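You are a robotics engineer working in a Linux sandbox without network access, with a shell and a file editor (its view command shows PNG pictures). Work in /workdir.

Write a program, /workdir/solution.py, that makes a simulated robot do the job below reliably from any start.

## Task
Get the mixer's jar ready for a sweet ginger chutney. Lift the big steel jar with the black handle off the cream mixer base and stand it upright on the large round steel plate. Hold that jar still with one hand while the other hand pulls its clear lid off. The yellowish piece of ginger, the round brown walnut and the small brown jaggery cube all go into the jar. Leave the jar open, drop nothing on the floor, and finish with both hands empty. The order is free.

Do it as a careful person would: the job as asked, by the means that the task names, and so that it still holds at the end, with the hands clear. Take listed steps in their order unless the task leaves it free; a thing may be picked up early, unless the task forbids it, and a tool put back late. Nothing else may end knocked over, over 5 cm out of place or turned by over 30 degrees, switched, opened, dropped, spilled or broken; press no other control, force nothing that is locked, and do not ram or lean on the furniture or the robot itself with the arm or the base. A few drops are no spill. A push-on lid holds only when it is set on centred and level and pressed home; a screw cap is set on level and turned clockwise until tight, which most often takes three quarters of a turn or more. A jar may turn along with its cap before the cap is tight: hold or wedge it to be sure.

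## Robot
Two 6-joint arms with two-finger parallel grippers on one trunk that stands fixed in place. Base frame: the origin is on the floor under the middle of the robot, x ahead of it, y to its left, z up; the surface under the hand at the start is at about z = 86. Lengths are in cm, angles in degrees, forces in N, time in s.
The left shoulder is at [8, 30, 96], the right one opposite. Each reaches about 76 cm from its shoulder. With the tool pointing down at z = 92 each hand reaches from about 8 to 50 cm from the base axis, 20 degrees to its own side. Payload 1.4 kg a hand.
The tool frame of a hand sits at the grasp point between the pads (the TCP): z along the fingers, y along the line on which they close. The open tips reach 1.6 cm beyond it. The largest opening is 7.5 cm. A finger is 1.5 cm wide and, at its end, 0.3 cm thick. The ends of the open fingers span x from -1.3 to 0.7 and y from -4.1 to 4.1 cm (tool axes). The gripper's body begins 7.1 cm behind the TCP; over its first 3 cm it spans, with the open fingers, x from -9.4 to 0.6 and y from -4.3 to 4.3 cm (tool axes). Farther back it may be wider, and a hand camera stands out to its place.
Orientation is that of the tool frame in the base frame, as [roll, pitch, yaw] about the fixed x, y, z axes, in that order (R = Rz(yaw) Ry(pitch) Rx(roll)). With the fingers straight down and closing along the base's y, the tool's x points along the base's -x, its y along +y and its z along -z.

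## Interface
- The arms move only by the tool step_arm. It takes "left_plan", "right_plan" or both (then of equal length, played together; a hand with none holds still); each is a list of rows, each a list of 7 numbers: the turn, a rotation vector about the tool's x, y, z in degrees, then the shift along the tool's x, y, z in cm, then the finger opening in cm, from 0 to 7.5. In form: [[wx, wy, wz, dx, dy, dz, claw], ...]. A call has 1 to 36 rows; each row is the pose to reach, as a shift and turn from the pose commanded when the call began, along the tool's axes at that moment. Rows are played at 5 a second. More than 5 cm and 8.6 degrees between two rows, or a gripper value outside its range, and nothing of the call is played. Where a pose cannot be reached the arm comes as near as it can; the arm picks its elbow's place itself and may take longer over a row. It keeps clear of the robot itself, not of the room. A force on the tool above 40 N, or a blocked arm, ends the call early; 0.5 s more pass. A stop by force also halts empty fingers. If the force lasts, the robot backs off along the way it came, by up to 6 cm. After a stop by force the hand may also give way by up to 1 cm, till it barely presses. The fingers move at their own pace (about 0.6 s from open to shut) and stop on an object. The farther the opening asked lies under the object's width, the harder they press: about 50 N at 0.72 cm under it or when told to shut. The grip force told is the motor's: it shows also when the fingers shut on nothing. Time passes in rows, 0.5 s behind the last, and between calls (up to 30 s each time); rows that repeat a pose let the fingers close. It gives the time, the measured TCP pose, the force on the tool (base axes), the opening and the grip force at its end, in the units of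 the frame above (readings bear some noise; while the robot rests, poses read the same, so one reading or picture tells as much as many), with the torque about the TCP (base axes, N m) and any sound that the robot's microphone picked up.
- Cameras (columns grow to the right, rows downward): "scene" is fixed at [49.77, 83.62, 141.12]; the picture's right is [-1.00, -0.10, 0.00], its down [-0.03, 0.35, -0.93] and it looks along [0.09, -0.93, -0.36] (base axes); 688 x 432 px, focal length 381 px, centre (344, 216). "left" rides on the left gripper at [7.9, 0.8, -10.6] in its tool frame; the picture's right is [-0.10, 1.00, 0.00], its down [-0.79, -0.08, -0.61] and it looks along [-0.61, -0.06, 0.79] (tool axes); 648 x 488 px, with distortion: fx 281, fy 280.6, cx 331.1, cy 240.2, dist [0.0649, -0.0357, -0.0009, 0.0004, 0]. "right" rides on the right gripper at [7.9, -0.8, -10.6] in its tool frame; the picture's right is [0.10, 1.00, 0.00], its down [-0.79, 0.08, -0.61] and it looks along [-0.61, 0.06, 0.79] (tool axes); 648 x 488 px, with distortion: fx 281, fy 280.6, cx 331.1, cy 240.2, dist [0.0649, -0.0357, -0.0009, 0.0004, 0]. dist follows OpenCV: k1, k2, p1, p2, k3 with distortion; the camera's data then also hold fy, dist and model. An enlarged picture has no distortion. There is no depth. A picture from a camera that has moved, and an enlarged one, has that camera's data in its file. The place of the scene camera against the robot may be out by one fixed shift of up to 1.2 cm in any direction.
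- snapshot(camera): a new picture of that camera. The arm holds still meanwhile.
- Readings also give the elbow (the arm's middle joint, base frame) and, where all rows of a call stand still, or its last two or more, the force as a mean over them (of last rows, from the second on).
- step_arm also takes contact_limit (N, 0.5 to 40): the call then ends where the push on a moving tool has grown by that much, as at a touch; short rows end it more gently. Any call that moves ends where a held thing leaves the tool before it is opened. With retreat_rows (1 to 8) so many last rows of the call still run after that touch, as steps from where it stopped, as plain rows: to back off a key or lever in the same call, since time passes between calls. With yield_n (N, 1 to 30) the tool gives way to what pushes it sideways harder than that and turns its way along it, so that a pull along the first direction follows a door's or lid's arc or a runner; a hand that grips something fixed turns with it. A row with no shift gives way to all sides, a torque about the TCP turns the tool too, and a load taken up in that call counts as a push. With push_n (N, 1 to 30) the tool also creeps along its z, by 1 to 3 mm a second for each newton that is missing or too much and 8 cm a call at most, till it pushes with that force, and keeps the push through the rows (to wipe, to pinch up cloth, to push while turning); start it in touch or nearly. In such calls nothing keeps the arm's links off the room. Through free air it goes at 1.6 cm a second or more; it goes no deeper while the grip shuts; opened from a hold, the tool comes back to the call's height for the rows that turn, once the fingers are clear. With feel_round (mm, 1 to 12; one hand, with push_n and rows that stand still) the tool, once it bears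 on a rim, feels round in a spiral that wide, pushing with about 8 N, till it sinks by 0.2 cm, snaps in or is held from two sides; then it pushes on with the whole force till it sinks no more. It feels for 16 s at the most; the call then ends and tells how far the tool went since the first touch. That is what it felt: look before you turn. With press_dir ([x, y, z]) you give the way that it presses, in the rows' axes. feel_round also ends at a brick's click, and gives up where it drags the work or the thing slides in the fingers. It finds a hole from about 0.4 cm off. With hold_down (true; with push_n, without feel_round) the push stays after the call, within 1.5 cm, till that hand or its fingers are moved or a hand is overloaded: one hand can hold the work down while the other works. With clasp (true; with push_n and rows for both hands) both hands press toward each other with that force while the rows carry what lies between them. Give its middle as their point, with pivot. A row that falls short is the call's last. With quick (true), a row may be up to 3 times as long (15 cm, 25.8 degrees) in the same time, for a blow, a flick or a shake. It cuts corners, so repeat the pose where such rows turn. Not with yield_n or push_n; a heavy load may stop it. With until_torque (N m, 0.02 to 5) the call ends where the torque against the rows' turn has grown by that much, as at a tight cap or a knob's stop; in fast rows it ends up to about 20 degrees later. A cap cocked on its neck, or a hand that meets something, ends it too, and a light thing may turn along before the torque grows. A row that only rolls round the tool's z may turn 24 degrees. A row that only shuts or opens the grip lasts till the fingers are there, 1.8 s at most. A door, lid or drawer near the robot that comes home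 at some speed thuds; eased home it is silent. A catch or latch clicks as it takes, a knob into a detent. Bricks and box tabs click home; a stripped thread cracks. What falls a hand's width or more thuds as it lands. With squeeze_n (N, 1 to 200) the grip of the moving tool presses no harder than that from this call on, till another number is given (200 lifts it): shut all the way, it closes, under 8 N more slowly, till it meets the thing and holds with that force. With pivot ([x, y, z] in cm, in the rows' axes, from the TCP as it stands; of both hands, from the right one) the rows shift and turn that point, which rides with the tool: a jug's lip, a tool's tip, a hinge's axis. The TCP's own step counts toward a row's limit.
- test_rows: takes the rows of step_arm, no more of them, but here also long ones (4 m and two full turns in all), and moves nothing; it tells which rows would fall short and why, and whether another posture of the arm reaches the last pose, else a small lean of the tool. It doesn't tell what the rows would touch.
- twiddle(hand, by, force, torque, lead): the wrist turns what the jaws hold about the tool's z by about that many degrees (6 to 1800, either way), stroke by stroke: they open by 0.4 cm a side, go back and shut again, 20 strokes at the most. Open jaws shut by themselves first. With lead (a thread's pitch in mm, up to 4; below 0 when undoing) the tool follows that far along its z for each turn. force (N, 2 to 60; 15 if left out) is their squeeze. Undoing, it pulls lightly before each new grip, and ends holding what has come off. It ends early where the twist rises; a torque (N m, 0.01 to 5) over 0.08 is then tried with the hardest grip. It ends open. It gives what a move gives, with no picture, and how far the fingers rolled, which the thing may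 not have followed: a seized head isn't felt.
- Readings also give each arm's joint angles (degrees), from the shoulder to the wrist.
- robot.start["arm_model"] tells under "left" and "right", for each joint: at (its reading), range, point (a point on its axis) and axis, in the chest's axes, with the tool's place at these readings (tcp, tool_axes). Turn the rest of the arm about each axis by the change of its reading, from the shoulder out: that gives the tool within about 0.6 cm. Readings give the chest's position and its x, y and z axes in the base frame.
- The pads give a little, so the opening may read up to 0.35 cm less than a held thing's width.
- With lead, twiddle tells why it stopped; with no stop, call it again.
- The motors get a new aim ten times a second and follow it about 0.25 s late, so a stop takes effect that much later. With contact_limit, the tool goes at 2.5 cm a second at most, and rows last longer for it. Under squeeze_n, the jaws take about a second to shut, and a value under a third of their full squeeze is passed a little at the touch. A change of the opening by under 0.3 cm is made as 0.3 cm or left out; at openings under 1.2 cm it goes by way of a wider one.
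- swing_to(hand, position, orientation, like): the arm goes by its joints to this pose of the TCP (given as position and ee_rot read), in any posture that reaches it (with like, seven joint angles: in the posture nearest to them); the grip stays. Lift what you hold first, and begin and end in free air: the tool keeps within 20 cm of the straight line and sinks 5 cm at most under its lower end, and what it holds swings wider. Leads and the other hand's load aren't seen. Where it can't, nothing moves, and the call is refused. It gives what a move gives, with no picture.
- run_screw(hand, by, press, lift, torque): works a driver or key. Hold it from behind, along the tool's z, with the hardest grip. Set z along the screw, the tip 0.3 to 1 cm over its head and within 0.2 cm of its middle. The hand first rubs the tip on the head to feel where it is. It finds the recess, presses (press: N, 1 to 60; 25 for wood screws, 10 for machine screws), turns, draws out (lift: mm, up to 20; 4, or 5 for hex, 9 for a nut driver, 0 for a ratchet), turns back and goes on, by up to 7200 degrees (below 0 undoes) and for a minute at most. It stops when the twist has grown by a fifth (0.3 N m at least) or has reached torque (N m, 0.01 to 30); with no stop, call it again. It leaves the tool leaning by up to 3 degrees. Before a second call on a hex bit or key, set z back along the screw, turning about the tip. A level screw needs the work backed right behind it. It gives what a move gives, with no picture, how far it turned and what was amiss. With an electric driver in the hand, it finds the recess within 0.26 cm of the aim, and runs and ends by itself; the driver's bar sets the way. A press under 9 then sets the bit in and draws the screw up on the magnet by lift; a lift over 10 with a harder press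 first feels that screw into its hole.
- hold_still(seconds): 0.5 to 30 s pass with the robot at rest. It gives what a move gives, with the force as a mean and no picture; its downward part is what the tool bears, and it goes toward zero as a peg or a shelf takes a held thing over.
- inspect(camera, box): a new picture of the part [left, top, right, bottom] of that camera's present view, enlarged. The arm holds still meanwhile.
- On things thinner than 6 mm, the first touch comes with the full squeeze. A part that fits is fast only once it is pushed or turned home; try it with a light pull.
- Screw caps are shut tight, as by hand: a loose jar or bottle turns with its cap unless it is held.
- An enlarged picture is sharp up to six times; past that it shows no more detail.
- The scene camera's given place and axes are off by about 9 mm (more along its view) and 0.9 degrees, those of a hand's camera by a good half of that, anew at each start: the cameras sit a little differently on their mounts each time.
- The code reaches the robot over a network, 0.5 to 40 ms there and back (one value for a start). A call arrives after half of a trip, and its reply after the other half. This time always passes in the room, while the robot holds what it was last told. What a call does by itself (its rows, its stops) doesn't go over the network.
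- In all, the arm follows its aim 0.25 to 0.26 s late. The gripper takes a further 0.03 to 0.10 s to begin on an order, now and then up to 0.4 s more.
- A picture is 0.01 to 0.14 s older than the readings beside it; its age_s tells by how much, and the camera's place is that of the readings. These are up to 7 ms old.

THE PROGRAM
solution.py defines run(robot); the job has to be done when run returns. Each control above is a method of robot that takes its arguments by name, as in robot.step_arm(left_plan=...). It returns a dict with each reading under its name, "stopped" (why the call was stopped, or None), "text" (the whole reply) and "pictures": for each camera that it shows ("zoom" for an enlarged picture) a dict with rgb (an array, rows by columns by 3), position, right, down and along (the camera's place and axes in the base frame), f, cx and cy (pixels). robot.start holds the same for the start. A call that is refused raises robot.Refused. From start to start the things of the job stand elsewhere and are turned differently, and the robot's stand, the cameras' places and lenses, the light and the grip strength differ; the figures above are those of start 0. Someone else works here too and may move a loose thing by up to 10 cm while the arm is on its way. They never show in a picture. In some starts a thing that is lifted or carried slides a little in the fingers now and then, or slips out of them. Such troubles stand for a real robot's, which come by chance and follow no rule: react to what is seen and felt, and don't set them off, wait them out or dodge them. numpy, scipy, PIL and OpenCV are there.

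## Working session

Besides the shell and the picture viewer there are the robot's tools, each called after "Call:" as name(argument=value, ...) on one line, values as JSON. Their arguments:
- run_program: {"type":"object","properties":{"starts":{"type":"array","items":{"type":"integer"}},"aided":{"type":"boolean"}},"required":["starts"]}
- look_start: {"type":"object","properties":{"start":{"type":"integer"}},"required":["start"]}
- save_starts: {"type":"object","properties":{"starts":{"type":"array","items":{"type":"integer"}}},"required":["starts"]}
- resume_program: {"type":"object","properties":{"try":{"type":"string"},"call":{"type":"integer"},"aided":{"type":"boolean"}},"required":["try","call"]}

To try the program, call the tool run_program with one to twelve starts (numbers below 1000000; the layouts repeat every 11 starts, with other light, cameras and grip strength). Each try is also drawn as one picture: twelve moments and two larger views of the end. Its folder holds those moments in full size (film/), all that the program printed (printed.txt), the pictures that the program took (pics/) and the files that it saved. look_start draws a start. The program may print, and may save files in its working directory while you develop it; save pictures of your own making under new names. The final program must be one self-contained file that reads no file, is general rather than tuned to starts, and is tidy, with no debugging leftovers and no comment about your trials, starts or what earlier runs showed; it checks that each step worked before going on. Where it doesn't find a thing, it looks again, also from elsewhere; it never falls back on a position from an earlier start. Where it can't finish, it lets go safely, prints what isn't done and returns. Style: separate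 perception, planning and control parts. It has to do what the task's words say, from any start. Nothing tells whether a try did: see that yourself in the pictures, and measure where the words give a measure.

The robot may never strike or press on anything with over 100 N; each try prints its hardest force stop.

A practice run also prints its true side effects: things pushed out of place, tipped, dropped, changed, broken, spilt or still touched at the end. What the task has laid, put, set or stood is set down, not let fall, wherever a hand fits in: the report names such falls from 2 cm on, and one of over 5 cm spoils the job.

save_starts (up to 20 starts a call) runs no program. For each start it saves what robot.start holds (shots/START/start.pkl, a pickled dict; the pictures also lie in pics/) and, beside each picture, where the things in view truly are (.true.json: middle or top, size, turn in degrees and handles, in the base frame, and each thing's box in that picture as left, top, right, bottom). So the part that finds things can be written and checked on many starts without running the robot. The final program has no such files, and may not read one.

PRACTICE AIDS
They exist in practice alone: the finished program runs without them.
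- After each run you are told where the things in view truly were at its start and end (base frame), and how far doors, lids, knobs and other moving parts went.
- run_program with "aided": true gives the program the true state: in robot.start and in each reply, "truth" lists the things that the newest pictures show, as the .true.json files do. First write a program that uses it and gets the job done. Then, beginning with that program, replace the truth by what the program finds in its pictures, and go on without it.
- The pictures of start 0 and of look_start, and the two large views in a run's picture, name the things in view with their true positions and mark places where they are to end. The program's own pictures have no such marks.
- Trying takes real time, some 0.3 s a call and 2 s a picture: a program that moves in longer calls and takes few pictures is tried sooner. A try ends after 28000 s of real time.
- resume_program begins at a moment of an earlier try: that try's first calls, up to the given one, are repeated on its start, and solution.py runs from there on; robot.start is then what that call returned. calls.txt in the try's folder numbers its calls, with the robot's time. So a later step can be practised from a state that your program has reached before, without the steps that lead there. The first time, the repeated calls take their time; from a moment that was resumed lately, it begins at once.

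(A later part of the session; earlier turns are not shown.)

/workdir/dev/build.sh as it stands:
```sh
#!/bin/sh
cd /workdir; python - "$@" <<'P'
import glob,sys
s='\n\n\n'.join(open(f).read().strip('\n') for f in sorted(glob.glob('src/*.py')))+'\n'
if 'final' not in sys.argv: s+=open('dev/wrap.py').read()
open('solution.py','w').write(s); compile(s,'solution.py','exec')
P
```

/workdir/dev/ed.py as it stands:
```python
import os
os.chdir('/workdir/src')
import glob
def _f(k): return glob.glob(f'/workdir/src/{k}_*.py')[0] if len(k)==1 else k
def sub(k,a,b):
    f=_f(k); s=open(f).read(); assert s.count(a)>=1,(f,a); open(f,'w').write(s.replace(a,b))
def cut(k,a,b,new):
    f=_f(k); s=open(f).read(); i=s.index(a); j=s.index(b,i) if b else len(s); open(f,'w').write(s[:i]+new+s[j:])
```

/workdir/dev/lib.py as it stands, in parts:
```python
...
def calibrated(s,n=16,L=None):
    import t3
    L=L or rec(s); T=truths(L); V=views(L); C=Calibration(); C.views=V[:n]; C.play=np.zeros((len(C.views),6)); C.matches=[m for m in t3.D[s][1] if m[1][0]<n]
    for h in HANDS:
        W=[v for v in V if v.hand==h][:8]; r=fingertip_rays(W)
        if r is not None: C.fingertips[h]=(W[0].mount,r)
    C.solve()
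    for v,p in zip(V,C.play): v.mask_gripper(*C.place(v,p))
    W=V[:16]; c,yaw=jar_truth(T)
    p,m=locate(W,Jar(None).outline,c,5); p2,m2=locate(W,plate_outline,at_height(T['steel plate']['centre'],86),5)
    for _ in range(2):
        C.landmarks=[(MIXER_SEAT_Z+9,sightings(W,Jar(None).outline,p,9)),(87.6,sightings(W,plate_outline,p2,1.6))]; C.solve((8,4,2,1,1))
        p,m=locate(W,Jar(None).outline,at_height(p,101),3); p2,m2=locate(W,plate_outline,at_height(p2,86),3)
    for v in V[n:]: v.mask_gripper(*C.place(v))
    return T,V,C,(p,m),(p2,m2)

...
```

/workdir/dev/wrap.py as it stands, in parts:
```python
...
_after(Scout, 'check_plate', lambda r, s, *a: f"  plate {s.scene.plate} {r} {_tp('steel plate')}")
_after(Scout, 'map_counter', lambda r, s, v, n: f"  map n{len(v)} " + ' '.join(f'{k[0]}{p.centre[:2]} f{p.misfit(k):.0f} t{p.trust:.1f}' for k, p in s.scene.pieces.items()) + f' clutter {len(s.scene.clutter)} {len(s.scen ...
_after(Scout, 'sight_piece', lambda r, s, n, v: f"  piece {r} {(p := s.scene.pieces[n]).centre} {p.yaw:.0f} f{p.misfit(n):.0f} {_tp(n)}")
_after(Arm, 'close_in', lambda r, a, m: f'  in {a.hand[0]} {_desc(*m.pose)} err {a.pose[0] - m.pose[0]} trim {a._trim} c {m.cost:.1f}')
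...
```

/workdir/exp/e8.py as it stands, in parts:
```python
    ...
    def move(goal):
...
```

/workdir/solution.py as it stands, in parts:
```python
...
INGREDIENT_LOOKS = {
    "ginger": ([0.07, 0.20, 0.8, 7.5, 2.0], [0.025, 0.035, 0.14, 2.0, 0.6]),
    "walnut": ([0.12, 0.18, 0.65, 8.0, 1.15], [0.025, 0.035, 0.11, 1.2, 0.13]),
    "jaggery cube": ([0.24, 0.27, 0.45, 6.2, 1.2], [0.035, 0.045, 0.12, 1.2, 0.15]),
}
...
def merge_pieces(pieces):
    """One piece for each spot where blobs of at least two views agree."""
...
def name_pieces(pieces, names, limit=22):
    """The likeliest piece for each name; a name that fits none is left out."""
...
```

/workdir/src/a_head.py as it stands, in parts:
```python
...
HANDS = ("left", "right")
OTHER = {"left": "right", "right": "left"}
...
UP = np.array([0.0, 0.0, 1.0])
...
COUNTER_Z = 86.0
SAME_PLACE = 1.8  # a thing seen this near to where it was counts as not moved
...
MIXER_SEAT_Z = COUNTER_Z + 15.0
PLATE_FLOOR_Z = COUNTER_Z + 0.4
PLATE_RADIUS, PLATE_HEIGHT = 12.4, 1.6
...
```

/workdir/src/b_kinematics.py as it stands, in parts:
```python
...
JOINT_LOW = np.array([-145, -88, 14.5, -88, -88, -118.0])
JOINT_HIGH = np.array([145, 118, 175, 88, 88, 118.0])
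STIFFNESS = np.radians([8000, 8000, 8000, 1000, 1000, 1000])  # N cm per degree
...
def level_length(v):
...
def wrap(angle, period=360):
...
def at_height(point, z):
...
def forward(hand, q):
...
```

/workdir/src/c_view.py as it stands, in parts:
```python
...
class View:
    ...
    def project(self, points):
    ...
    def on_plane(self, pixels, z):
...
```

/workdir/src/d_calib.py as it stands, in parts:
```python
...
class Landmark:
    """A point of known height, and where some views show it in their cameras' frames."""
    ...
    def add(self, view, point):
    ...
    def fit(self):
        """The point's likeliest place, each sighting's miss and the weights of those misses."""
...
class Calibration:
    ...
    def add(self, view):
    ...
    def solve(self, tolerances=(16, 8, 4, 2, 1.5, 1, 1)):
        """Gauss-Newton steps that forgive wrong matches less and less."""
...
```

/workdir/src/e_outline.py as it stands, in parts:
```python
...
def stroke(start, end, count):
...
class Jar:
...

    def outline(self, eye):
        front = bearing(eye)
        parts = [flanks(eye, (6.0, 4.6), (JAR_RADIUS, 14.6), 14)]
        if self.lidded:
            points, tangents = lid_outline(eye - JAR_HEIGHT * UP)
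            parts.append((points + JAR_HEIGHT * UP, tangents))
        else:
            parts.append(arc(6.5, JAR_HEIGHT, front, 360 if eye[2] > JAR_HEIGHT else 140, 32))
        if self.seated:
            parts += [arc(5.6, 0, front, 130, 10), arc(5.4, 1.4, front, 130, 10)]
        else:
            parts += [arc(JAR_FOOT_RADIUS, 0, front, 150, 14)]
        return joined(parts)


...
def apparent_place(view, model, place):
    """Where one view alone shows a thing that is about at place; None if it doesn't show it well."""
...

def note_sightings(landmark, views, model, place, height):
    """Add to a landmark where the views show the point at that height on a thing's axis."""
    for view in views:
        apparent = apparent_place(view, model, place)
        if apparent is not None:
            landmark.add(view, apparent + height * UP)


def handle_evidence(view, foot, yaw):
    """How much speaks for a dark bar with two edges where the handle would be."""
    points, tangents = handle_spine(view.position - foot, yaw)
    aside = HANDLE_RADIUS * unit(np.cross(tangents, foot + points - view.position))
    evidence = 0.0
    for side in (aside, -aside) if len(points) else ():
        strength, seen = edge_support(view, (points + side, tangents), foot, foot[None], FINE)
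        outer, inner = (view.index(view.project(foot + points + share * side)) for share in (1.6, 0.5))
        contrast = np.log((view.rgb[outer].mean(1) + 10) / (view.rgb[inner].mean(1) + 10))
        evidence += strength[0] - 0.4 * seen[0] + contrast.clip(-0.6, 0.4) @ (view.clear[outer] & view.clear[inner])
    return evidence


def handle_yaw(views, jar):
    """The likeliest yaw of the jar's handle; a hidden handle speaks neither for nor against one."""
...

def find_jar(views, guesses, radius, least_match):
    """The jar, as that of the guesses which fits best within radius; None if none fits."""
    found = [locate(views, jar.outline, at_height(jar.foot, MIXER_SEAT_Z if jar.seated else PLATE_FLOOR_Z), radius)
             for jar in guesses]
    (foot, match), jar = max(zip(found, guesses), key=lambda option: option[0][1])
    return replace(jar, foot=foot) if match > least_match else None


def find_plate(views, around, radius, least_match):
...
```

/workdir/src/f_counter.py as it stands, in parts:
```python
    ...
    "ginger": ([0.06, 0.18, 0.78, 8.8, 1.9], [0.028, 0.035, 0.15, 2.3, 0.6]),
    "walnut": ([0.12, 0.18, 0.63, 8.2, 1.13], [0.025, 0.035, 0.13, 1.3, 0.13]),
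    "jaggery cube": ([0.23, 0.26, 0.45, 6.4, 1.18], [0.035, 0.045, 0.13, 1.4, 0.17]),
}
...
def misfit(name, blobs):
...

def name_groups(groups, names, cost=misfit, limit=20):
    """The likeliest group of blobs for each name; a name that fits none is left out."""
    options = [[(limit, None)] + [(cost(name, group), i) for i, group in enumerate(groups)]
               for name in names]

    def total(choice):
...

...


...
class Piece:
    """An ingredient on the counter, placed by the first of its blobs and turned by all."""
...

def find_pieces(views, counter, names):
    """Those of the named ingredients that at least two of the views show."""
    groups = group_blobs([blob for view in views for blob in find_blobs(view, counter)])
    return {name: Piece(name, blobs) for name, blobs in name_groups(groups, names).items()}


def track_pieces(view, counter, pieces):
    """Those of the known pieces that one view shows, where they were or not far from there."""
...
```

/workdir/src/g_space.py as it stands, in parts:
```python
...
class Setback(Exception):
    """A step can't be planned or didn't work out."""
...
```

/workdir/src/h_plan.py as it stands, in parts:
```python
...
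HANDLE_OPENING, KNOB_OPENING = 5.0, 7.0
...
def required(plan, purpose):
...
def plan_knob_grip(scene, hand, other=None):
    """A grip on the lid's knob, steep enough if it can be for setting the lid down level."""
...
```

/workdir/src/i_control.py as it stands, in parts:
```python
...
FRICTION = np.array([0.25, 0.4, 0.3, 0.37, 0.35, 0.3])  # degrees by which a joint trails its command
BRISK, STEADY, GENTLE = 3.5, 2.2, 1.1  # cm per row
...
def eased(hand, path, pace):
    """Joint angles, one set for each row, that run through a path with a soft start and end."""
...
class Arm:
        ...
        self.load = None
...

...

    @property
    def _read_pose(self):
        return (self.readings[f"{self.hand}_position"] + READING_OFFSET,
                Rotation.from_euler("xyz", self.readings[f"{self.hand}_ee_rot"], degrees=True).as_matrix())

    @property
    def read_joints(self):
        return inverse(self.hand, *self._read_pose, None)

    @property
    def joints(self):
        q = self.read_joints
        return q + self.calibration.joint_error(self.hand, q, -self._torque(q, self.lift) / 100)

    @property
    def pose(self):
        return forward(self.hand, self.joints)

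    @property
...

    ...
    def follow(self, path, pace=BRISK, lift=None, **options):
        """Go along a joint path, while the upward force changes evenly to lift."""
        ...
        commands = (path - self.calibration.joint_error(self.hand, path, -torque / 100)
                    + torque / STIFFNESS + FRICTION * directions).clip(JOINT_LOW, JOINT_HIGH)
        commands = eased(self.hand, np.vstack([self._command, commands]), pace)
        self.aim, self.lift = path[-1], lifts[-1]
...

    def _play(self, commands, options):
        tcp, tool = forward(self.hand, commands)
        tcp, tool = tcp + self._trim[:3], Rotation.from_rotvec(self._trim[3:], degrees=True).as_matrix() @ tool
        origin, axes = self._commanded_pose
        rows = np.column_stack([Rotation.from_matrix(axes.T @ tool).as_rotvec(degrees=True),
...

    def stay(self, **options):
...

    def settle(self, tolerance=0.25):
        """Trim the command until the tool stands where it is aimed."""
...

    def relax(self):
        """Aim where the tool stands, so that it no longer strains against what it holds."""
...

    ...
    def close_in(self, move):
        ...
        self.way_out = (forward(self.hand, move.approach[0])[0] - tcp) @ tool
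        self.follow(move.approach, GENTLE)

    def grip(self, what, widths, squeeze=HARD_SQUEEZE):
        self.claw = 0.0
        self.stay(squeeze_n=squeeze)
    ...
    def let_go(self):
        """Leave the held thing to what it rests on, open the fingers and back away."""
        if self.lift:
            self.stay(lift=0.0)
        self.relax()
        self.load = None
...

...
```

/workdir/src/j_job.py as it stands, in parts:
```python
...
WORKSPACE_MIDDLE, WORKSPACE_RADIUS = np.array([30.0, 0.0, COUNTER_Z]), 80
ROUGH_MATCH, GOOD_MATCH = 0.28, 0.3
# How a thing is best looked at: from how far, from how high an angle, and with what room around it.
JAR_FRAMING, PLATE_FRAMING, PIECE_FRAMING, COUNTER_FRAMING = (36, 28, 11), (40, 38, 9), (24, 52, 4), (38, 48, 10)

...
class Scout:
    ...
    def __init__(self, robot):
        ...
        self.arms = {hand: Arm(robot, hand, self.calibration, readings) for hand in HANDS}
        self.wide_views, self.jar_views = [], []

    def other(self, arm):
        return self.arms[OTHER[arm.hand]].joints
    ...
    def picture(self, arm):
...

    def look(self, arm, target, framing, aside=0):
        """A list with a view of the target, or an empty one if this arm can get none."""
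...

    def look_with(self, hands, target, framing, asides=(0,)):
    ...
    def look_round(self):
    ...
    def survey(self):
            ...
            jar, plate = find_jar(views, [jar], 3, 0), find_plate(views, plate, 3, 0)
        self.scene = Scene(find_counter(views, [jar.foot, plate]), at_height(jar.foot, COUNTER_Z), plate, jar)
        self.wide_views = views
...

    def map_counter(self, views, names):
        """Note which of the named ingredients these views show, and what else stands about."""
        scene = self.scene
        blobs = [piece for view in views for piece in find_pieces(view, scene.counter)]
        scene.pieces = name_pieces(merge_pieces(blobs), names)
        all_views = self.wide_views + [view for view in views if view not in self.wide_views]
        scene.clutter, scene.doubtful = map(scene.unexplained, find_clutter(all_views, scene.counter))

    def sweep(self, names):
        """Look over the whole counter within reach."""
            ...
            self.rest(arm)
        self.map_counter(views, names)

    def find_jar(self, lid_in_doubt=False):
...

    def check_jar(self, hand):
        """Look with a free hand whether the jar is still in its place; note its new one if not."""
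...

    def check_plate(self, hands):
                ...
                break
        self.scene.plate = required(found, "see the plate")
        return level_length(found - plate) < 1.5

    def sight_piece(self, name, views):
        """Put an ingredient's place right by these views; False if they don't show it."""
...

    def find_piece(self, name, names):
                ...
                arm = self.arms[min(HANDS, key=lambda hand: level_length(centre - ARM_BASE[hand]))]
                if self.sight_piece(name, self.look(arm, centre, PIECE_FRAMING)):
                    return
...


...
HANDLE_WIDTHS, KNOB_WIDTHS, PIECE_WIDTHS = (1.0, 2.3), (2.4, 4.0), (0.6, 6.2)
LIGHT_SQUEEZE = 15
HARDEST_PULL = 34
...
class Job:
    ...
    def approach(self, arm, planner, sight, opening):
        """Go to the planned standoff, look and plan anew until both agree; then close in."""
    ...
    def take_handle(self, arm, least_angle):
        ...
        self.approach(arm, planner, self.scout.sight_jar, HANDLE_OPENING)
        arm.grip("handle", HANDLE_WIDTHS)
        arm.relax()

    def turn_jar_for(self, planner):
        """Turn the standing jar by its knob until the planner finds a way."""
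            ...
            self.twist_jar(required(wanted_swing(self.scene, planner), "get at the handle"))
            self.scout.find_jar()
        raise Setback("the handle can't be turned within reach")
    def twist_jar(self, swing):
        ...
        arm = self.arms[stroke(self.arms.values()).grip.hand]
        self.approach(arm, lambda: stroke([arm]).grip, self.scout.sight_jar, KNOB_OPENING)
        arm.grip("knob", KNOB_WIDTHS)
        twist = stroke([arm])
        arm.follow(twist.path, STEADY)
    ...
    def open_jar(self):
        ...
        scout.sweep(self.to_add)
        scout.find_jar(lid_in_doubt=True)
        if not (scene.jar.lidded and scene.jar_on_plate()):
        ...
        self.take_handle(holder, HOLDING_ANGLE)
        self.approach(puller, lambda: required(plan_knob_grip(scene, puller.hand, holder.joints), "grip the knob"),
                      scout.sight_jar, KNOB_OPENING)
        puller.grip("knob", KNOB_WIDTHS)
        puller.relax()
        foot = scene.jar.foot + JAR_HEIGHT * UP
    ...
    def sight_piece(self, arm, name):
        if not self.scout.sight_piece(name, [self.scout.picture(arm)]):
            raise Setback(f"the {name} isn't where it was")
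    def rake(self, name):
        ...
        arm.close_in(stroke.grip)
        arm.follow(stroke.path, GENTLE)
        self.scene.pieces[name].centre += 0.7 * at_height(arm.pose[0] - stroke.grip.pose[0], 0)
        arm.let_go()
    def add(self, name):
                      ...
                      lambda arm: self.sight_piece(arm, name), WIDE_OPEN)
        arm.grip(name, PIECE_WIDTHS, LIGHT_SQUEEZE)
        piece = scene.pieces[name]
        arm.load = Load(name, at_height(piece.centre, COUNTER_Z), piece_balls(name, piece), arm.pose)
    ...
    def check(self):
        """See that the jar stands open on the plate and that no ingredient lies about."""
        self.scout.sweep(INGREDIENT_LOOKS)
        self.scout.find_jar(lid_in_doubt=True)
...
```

```bash
cd /workdir/dev && python - <<'E'
from ed import *
sub('f','[0.12, 0.18, 0.63, 8.2, 1.13]','[0.12, 0.18, 0.65, 8.0, 1.13]')
sub('f','[0.23, 0.26, 0.45, 6.4, 1.18]','[0.23, 0.27, 0.45, 6.3, 1.18]')
sub('f','def name_groups(groups, names, cost=misfit, limit=20):','def name_groups(groups, names, cost, limit):')
sub('f','def find_pieces(views, counter, names):','def find_pieces(views, counter, names, limit):')
sub('f','''    return {name: Piece(name, blobs) for name, blobs in name_groups(groups, names).items()}''','''    return {name: Piece(name, blobs)
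            for name, blobs in name_groups(groups, names, misfit, limit).items()}''')
# control
sub('i','''+ torque / STIFFNESS + FRICTION * directions).clip(JOINT_LOW, JOINT_HIGH)
        commands = eased(self.hand, np.vstack([self._command, commands]), pace)''','''+ torque / STIFFNESS + FRICTION * directions + self._trim)
        commands = np.vstack([self._command, commands.clip(JOINT_LOW, JOINT_HIGH)])
        commands = eased(self.hand, commands, pace)''')
sub('i','''        tcp, tool = tcp + self._trim[:3], Rotation.from_rotvec(self._trim[3:], degrees=True).as_matrix() @ tool
''','')
cut('i','    def settle','    def relax','''    @property
    def miss(self):
        return np.linalg.norm(forward(self.hand, self.aim)[0] - self.pose[0])

    def settle(self, tolerance=0.3):
        """Trim the command for what friction doesn't explain, until the tool stands as aimed."""
        for _ in range(3):
            if self.miss < tolerance:
                break
            error = self.aim - self.joints
            lag = FRICTION * self._direction + error
            self._trim += (lag - lag.clip(-FRICTION, FRICTION)) * min(1, 2 / self.miss)
            self._direction = (lag / FRICTION).clip(-1, 1) + 2 * np.sign(error) * (abs(error) > 0.1)
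            self.stay()

''')
sub('i','''        self.follow(move.approach, GENTLE)
''','''        self.follow(move.approach, GENTLE)
        if self.miss > 2.2:
            raise Setback(f"something is in the way of the {self.hand} hand")
''')
sub('i','''        if self.lift:
            self.stay(lift=0.0)
''','''        self._trim = np.zeros(6)
        if self.lift:
            self.stay(lift=0.0)
''')
# scout
sub('j','''        self.wide_views, self.jar_views = [], []
''','''        self.wide_views, self.jar_views = [], []
        self.marks = {}  # a landmark for each thing that hasn't been touched since it was seen
''')
sub('j','''    def look(self, arm,''','''    def mark(self, name, point, sized):
        """The landmark for a point of a thing; a new one if the thing has moved."""
        mark = self.marks.get(name)
        if not (mark and mark.sightings and np.linalg.norm(mark.fit()[0] - point) < SAME_PLACE):
            mark = self.marks[name] = Landmark(point[2], sized)
            self.calibration.landmarks.append(mark)
        return mark

    def pin(self, name, views, model, place, floor, height):
        """Calibrate on a thing found at a place, and give that place as all its views tell it."""
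        mark = self.mark(name, at_height(place, floor + height), True)
        for view in views:
            apparent = apparent_place(view, model, place)
            if apparent is not None:
                mark.add(view, apparent + height * UP)
        self.calibration.solve((8, 4, 2, 1))
        return at_height(mark.fit()[0] if mark.sightings else place, floor)

    def pin_jar(self, views, jar):
        return replace(jar, foot=self.pin("jar", views, jar.outline, jar.foot, jar.floor, 9))

    def pin_plate(self, views, plate):
        return self.pin("plate", views, plate_outline, plate, COUNTER_Z, PLATE_HEIGHT)

    def look(self, arm,''')
cut('e','def note_sightings','def handle_evidence','')
sub('e','''    def outline(self, eye):''','''    @property
    def floor(self):
        return MIXER_SEAT_Z if self.seated else PLATE_FLOOR_Z

    def outline(self, eye):''')
sub('e','''at_height(jar.foot, MIXER_SEAT_Z if jar.seated else PLATE_FLOOR_Z), radius)
             for jar in guesses]''','''at_height(jar.foot, jar.floor), radius) for jar in guesses]''')
cut('j','        for _ in range(2):\n            self.calibration.landmarks','        self.scene = Scene','''        jar, plate = self.pin_jar(views, jar), self.pin_plate(views, plate)
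        jar, plate = find_jar(views, [jar], 3, 0), find_plate(views, plate, 3, 0)
        self.marks, self.calibration.landmarks = {}, []
        jar, plate = self.pin_jar(views, jar), self.pin_plate(views, plate)
''')
sub('j','''        blobs = [piece for view in views for piece in find_pieces(view, scene.counter)]
        scene.pieces = name_pieces(merge_pieces(blobs), names)
''','''        scene.pieces = find_pieces(views, scene.counter, names, limit)
''')
sub('j','def map_counter(self, views, names):','def map_counter(self, views, names, limit=LOOSE_MISFIT):')
sub('j','def sweep(self, names):','def sweep(self, names, limit=LOOSE_MISFIT):')
sub('j','''        self.map_counter(views, names)
''','''        self.map_counter(views, names, limit)
''')
sub('j','ROUGH_MATCH, GOOD_MATCH = 0.28, 0.3\n','ROUGH_MATCH, GOOD_MATCH = 0.28, 0.3\nLOOSE_MISFIT, STRICT_MISFIT = 18, 10\n')
cut('j','    def find_jar','    def check_jar','''    def find_jar(self):
        """Look at the jar from both sides, or all round if it isn't about where it was."""
        scene = self.scene
        views = self.look_with(HANDS, scene.jar.foot + 9 * UP, JAR_FRAMING, (-20, 20))
        jar = find_jar(views, [scene.jar], 12, GOOD_MATCH) if views else None
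        if jar is None:
            views = self.look_round()
            guesses = [replace(scene.jar, seated=seated) for seated in (True, False)]
            jar = find_jar(views, guesses, 45, GOOD_MATCH)
        if jar is None:
            raise Setback("the jar isn't to be seen standing upright")
        jar = self.pin_jar(views, jar)
        self.jar_views, scene.jar = views, replace(jar, yaw=handle_yaw(views, jar))
        if jar.seated:
            scene.mixer = at_height(jar.foot, COUNTER_Z)

    def sight_jar(self, arm):
        """Put the jar's place right by what this hand sees from where it is."""
        view = self.picture(arm)
        jar = find_jar([view], [self.scene.jar], 0, ROUGH_MATCH)
        if jar and np.linalg.norm(jar.foot - self.scene.jar.foot) < 1.2:
            jar = self.pin_jar([view], jar)
            self.scene.jar = replace(jar, yaw=handle_yaw(self.jar_views + [view], jar))
        else:
            self.confirm_jar(arm)

    def confirm_jar(self, arm):
        if not self.check_jar(OTHER[arm.hand]):
            raise Setback("the jar isn't where it was")

''')
sub('j','''        self.scene.plate = required(found, "see the plate")
        return level_length(found - plate) < 1.5''','''        self.scene.plate = self.pin_plate(views, required(found, "see the plate"))
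        return level_length(found - plate) < 1.5''')
cut('j','    def sight_piece(self, name, views)','    def find_piece','''    def sight_piece(self, name, view):
        """Put the ingredients' places right by a view; False if it doesn't show the named one."""
        found = track_pieces(view, self.scene.counter, self.scene.pieces)
        marks = {key: self.mark(key, piece.centre, False) for key, piece in found.items()}
        pixels = {key: view.project(piece.centre) for key, piece in found.items()}
        for key, piece in found.items():
            marks[key].add(view, piece.centre)
        self.calibration.solve((4, 1))
        for key, piece in found.items():
            piece.centre = view.on_plane(pixels[key], piece.centre[2])
        self.scene.pieces.update(found)
        return name in found

''')
sub('j','if self.sight_piece(name, self.look(arm, centre, PIECE_FRAMING)):','if any(self.sight_piece(name, view) for view in self.look(arm, centre, PIECE_FRAMING)):')
sub('j','self.scout.sight_piece(name, [self.scout.picture(arm)])','self.scout.sight_piece(name, self.scout.picture(arm))')
sub('j','find_jar(lid_in_doubt=True)','find_jar()')
sub('j','self.scout.sweep(INGREDIENT_LOOKS)','self.scout.sweep(INGREDIENT_LOOKS, STRICT_MISFIT)')
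sub('j','''        self.approach(arm, lambda: stroke([arm]).grip, self.scout.sight_jar, KNOB_OPENING)
        arm.grip("knob", KNOB_WIDTHS)
''','''        self.take_knob(arm, lambda: stroke([arm]).grip, self.scout.confirm_jar)
''')
sub('j','''        self.approach(puller, lambda: required(plan_knob_grip(scene, puller.hand, holder.joints), "grip the knob"),
                      scout.sight_jar, KNOB_OPENING)
        puller.grip("knob", KNOB_WIDTHS)
''','''        self.take_knob(puller, lambda: required(plan_knob_grip(scene, puller.hand, holder.joints), "grip the knob"),
                       scout.picture)
''')
sub('j','''    def turn_jar_for''','''    def take_knob(self, arm, planner, sight):
        self.approach(arm, planner, sight, KNOB_OPENING)
        self.scout.marks.pop("jar", None)
        arm.stay(lift=-LIGHT_TOUCH)
        arm.grip("knob", KNOB_WIDTHS)

    def turn_jar_for''')
sub('j','''        arm.grip("handle", HANDLE_WIDTHS)
''','''        self.scout.marks.pop("jar", None)
        arm.grip("handle", HANDLE_WIDTHS)
''')
sub('j','''        arm.grip(name, PIECE_WIDTHS, LIGHT_SQUEEZE)
''','''        scout.marks.pop(name, None)
        arm.stay(lift=-LIGHT_TOUCH)
        arm.grip(name, PIECE_WIDTHS, LIGHT_SQUEEZE)
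        arm.stay(lift=0.0)
''')
sub('j','LIGHT_SQUEEZE = 15','LIGHT_SQUEEZE, LIGHT_TOUCH = 15, 0.6')
sub('j','''        arm.follow(stroke.path, GENTLE)
''','''        self.scout.marks.pop(name, None)
        arm.follow(stroke.path, GENTLE)
''')
sub('../dev/wrap.py','p.misfit(k):.0f} t{p.trust:.1f}','misfit(k, p.blobs):.0f} t{p.blobs[0].trust:.1f}')
sub('../dev/wrap.py','p.misfit(n)','misfit(n, p.blobs[:1])')
E
./build.sh; grep -n "_direction" ../src/i_control.py
```

```text
38:        self._trim, self._direction = np.zeros(6), np.zeros(6)
72:            self._direction = np.clip(self._direction + change / 0.1, -1, 1)
73:            directions.append(self._direction)
110:            lag = FRICTION * self._direction + error
112:            self._direction = (lag / FRICTION).clip(-1, 1) + 2 * np.sign(error) * (abs(error) > 0.1)
117:        self.aim, self._direction = self.joints, np.zeros(6)
```

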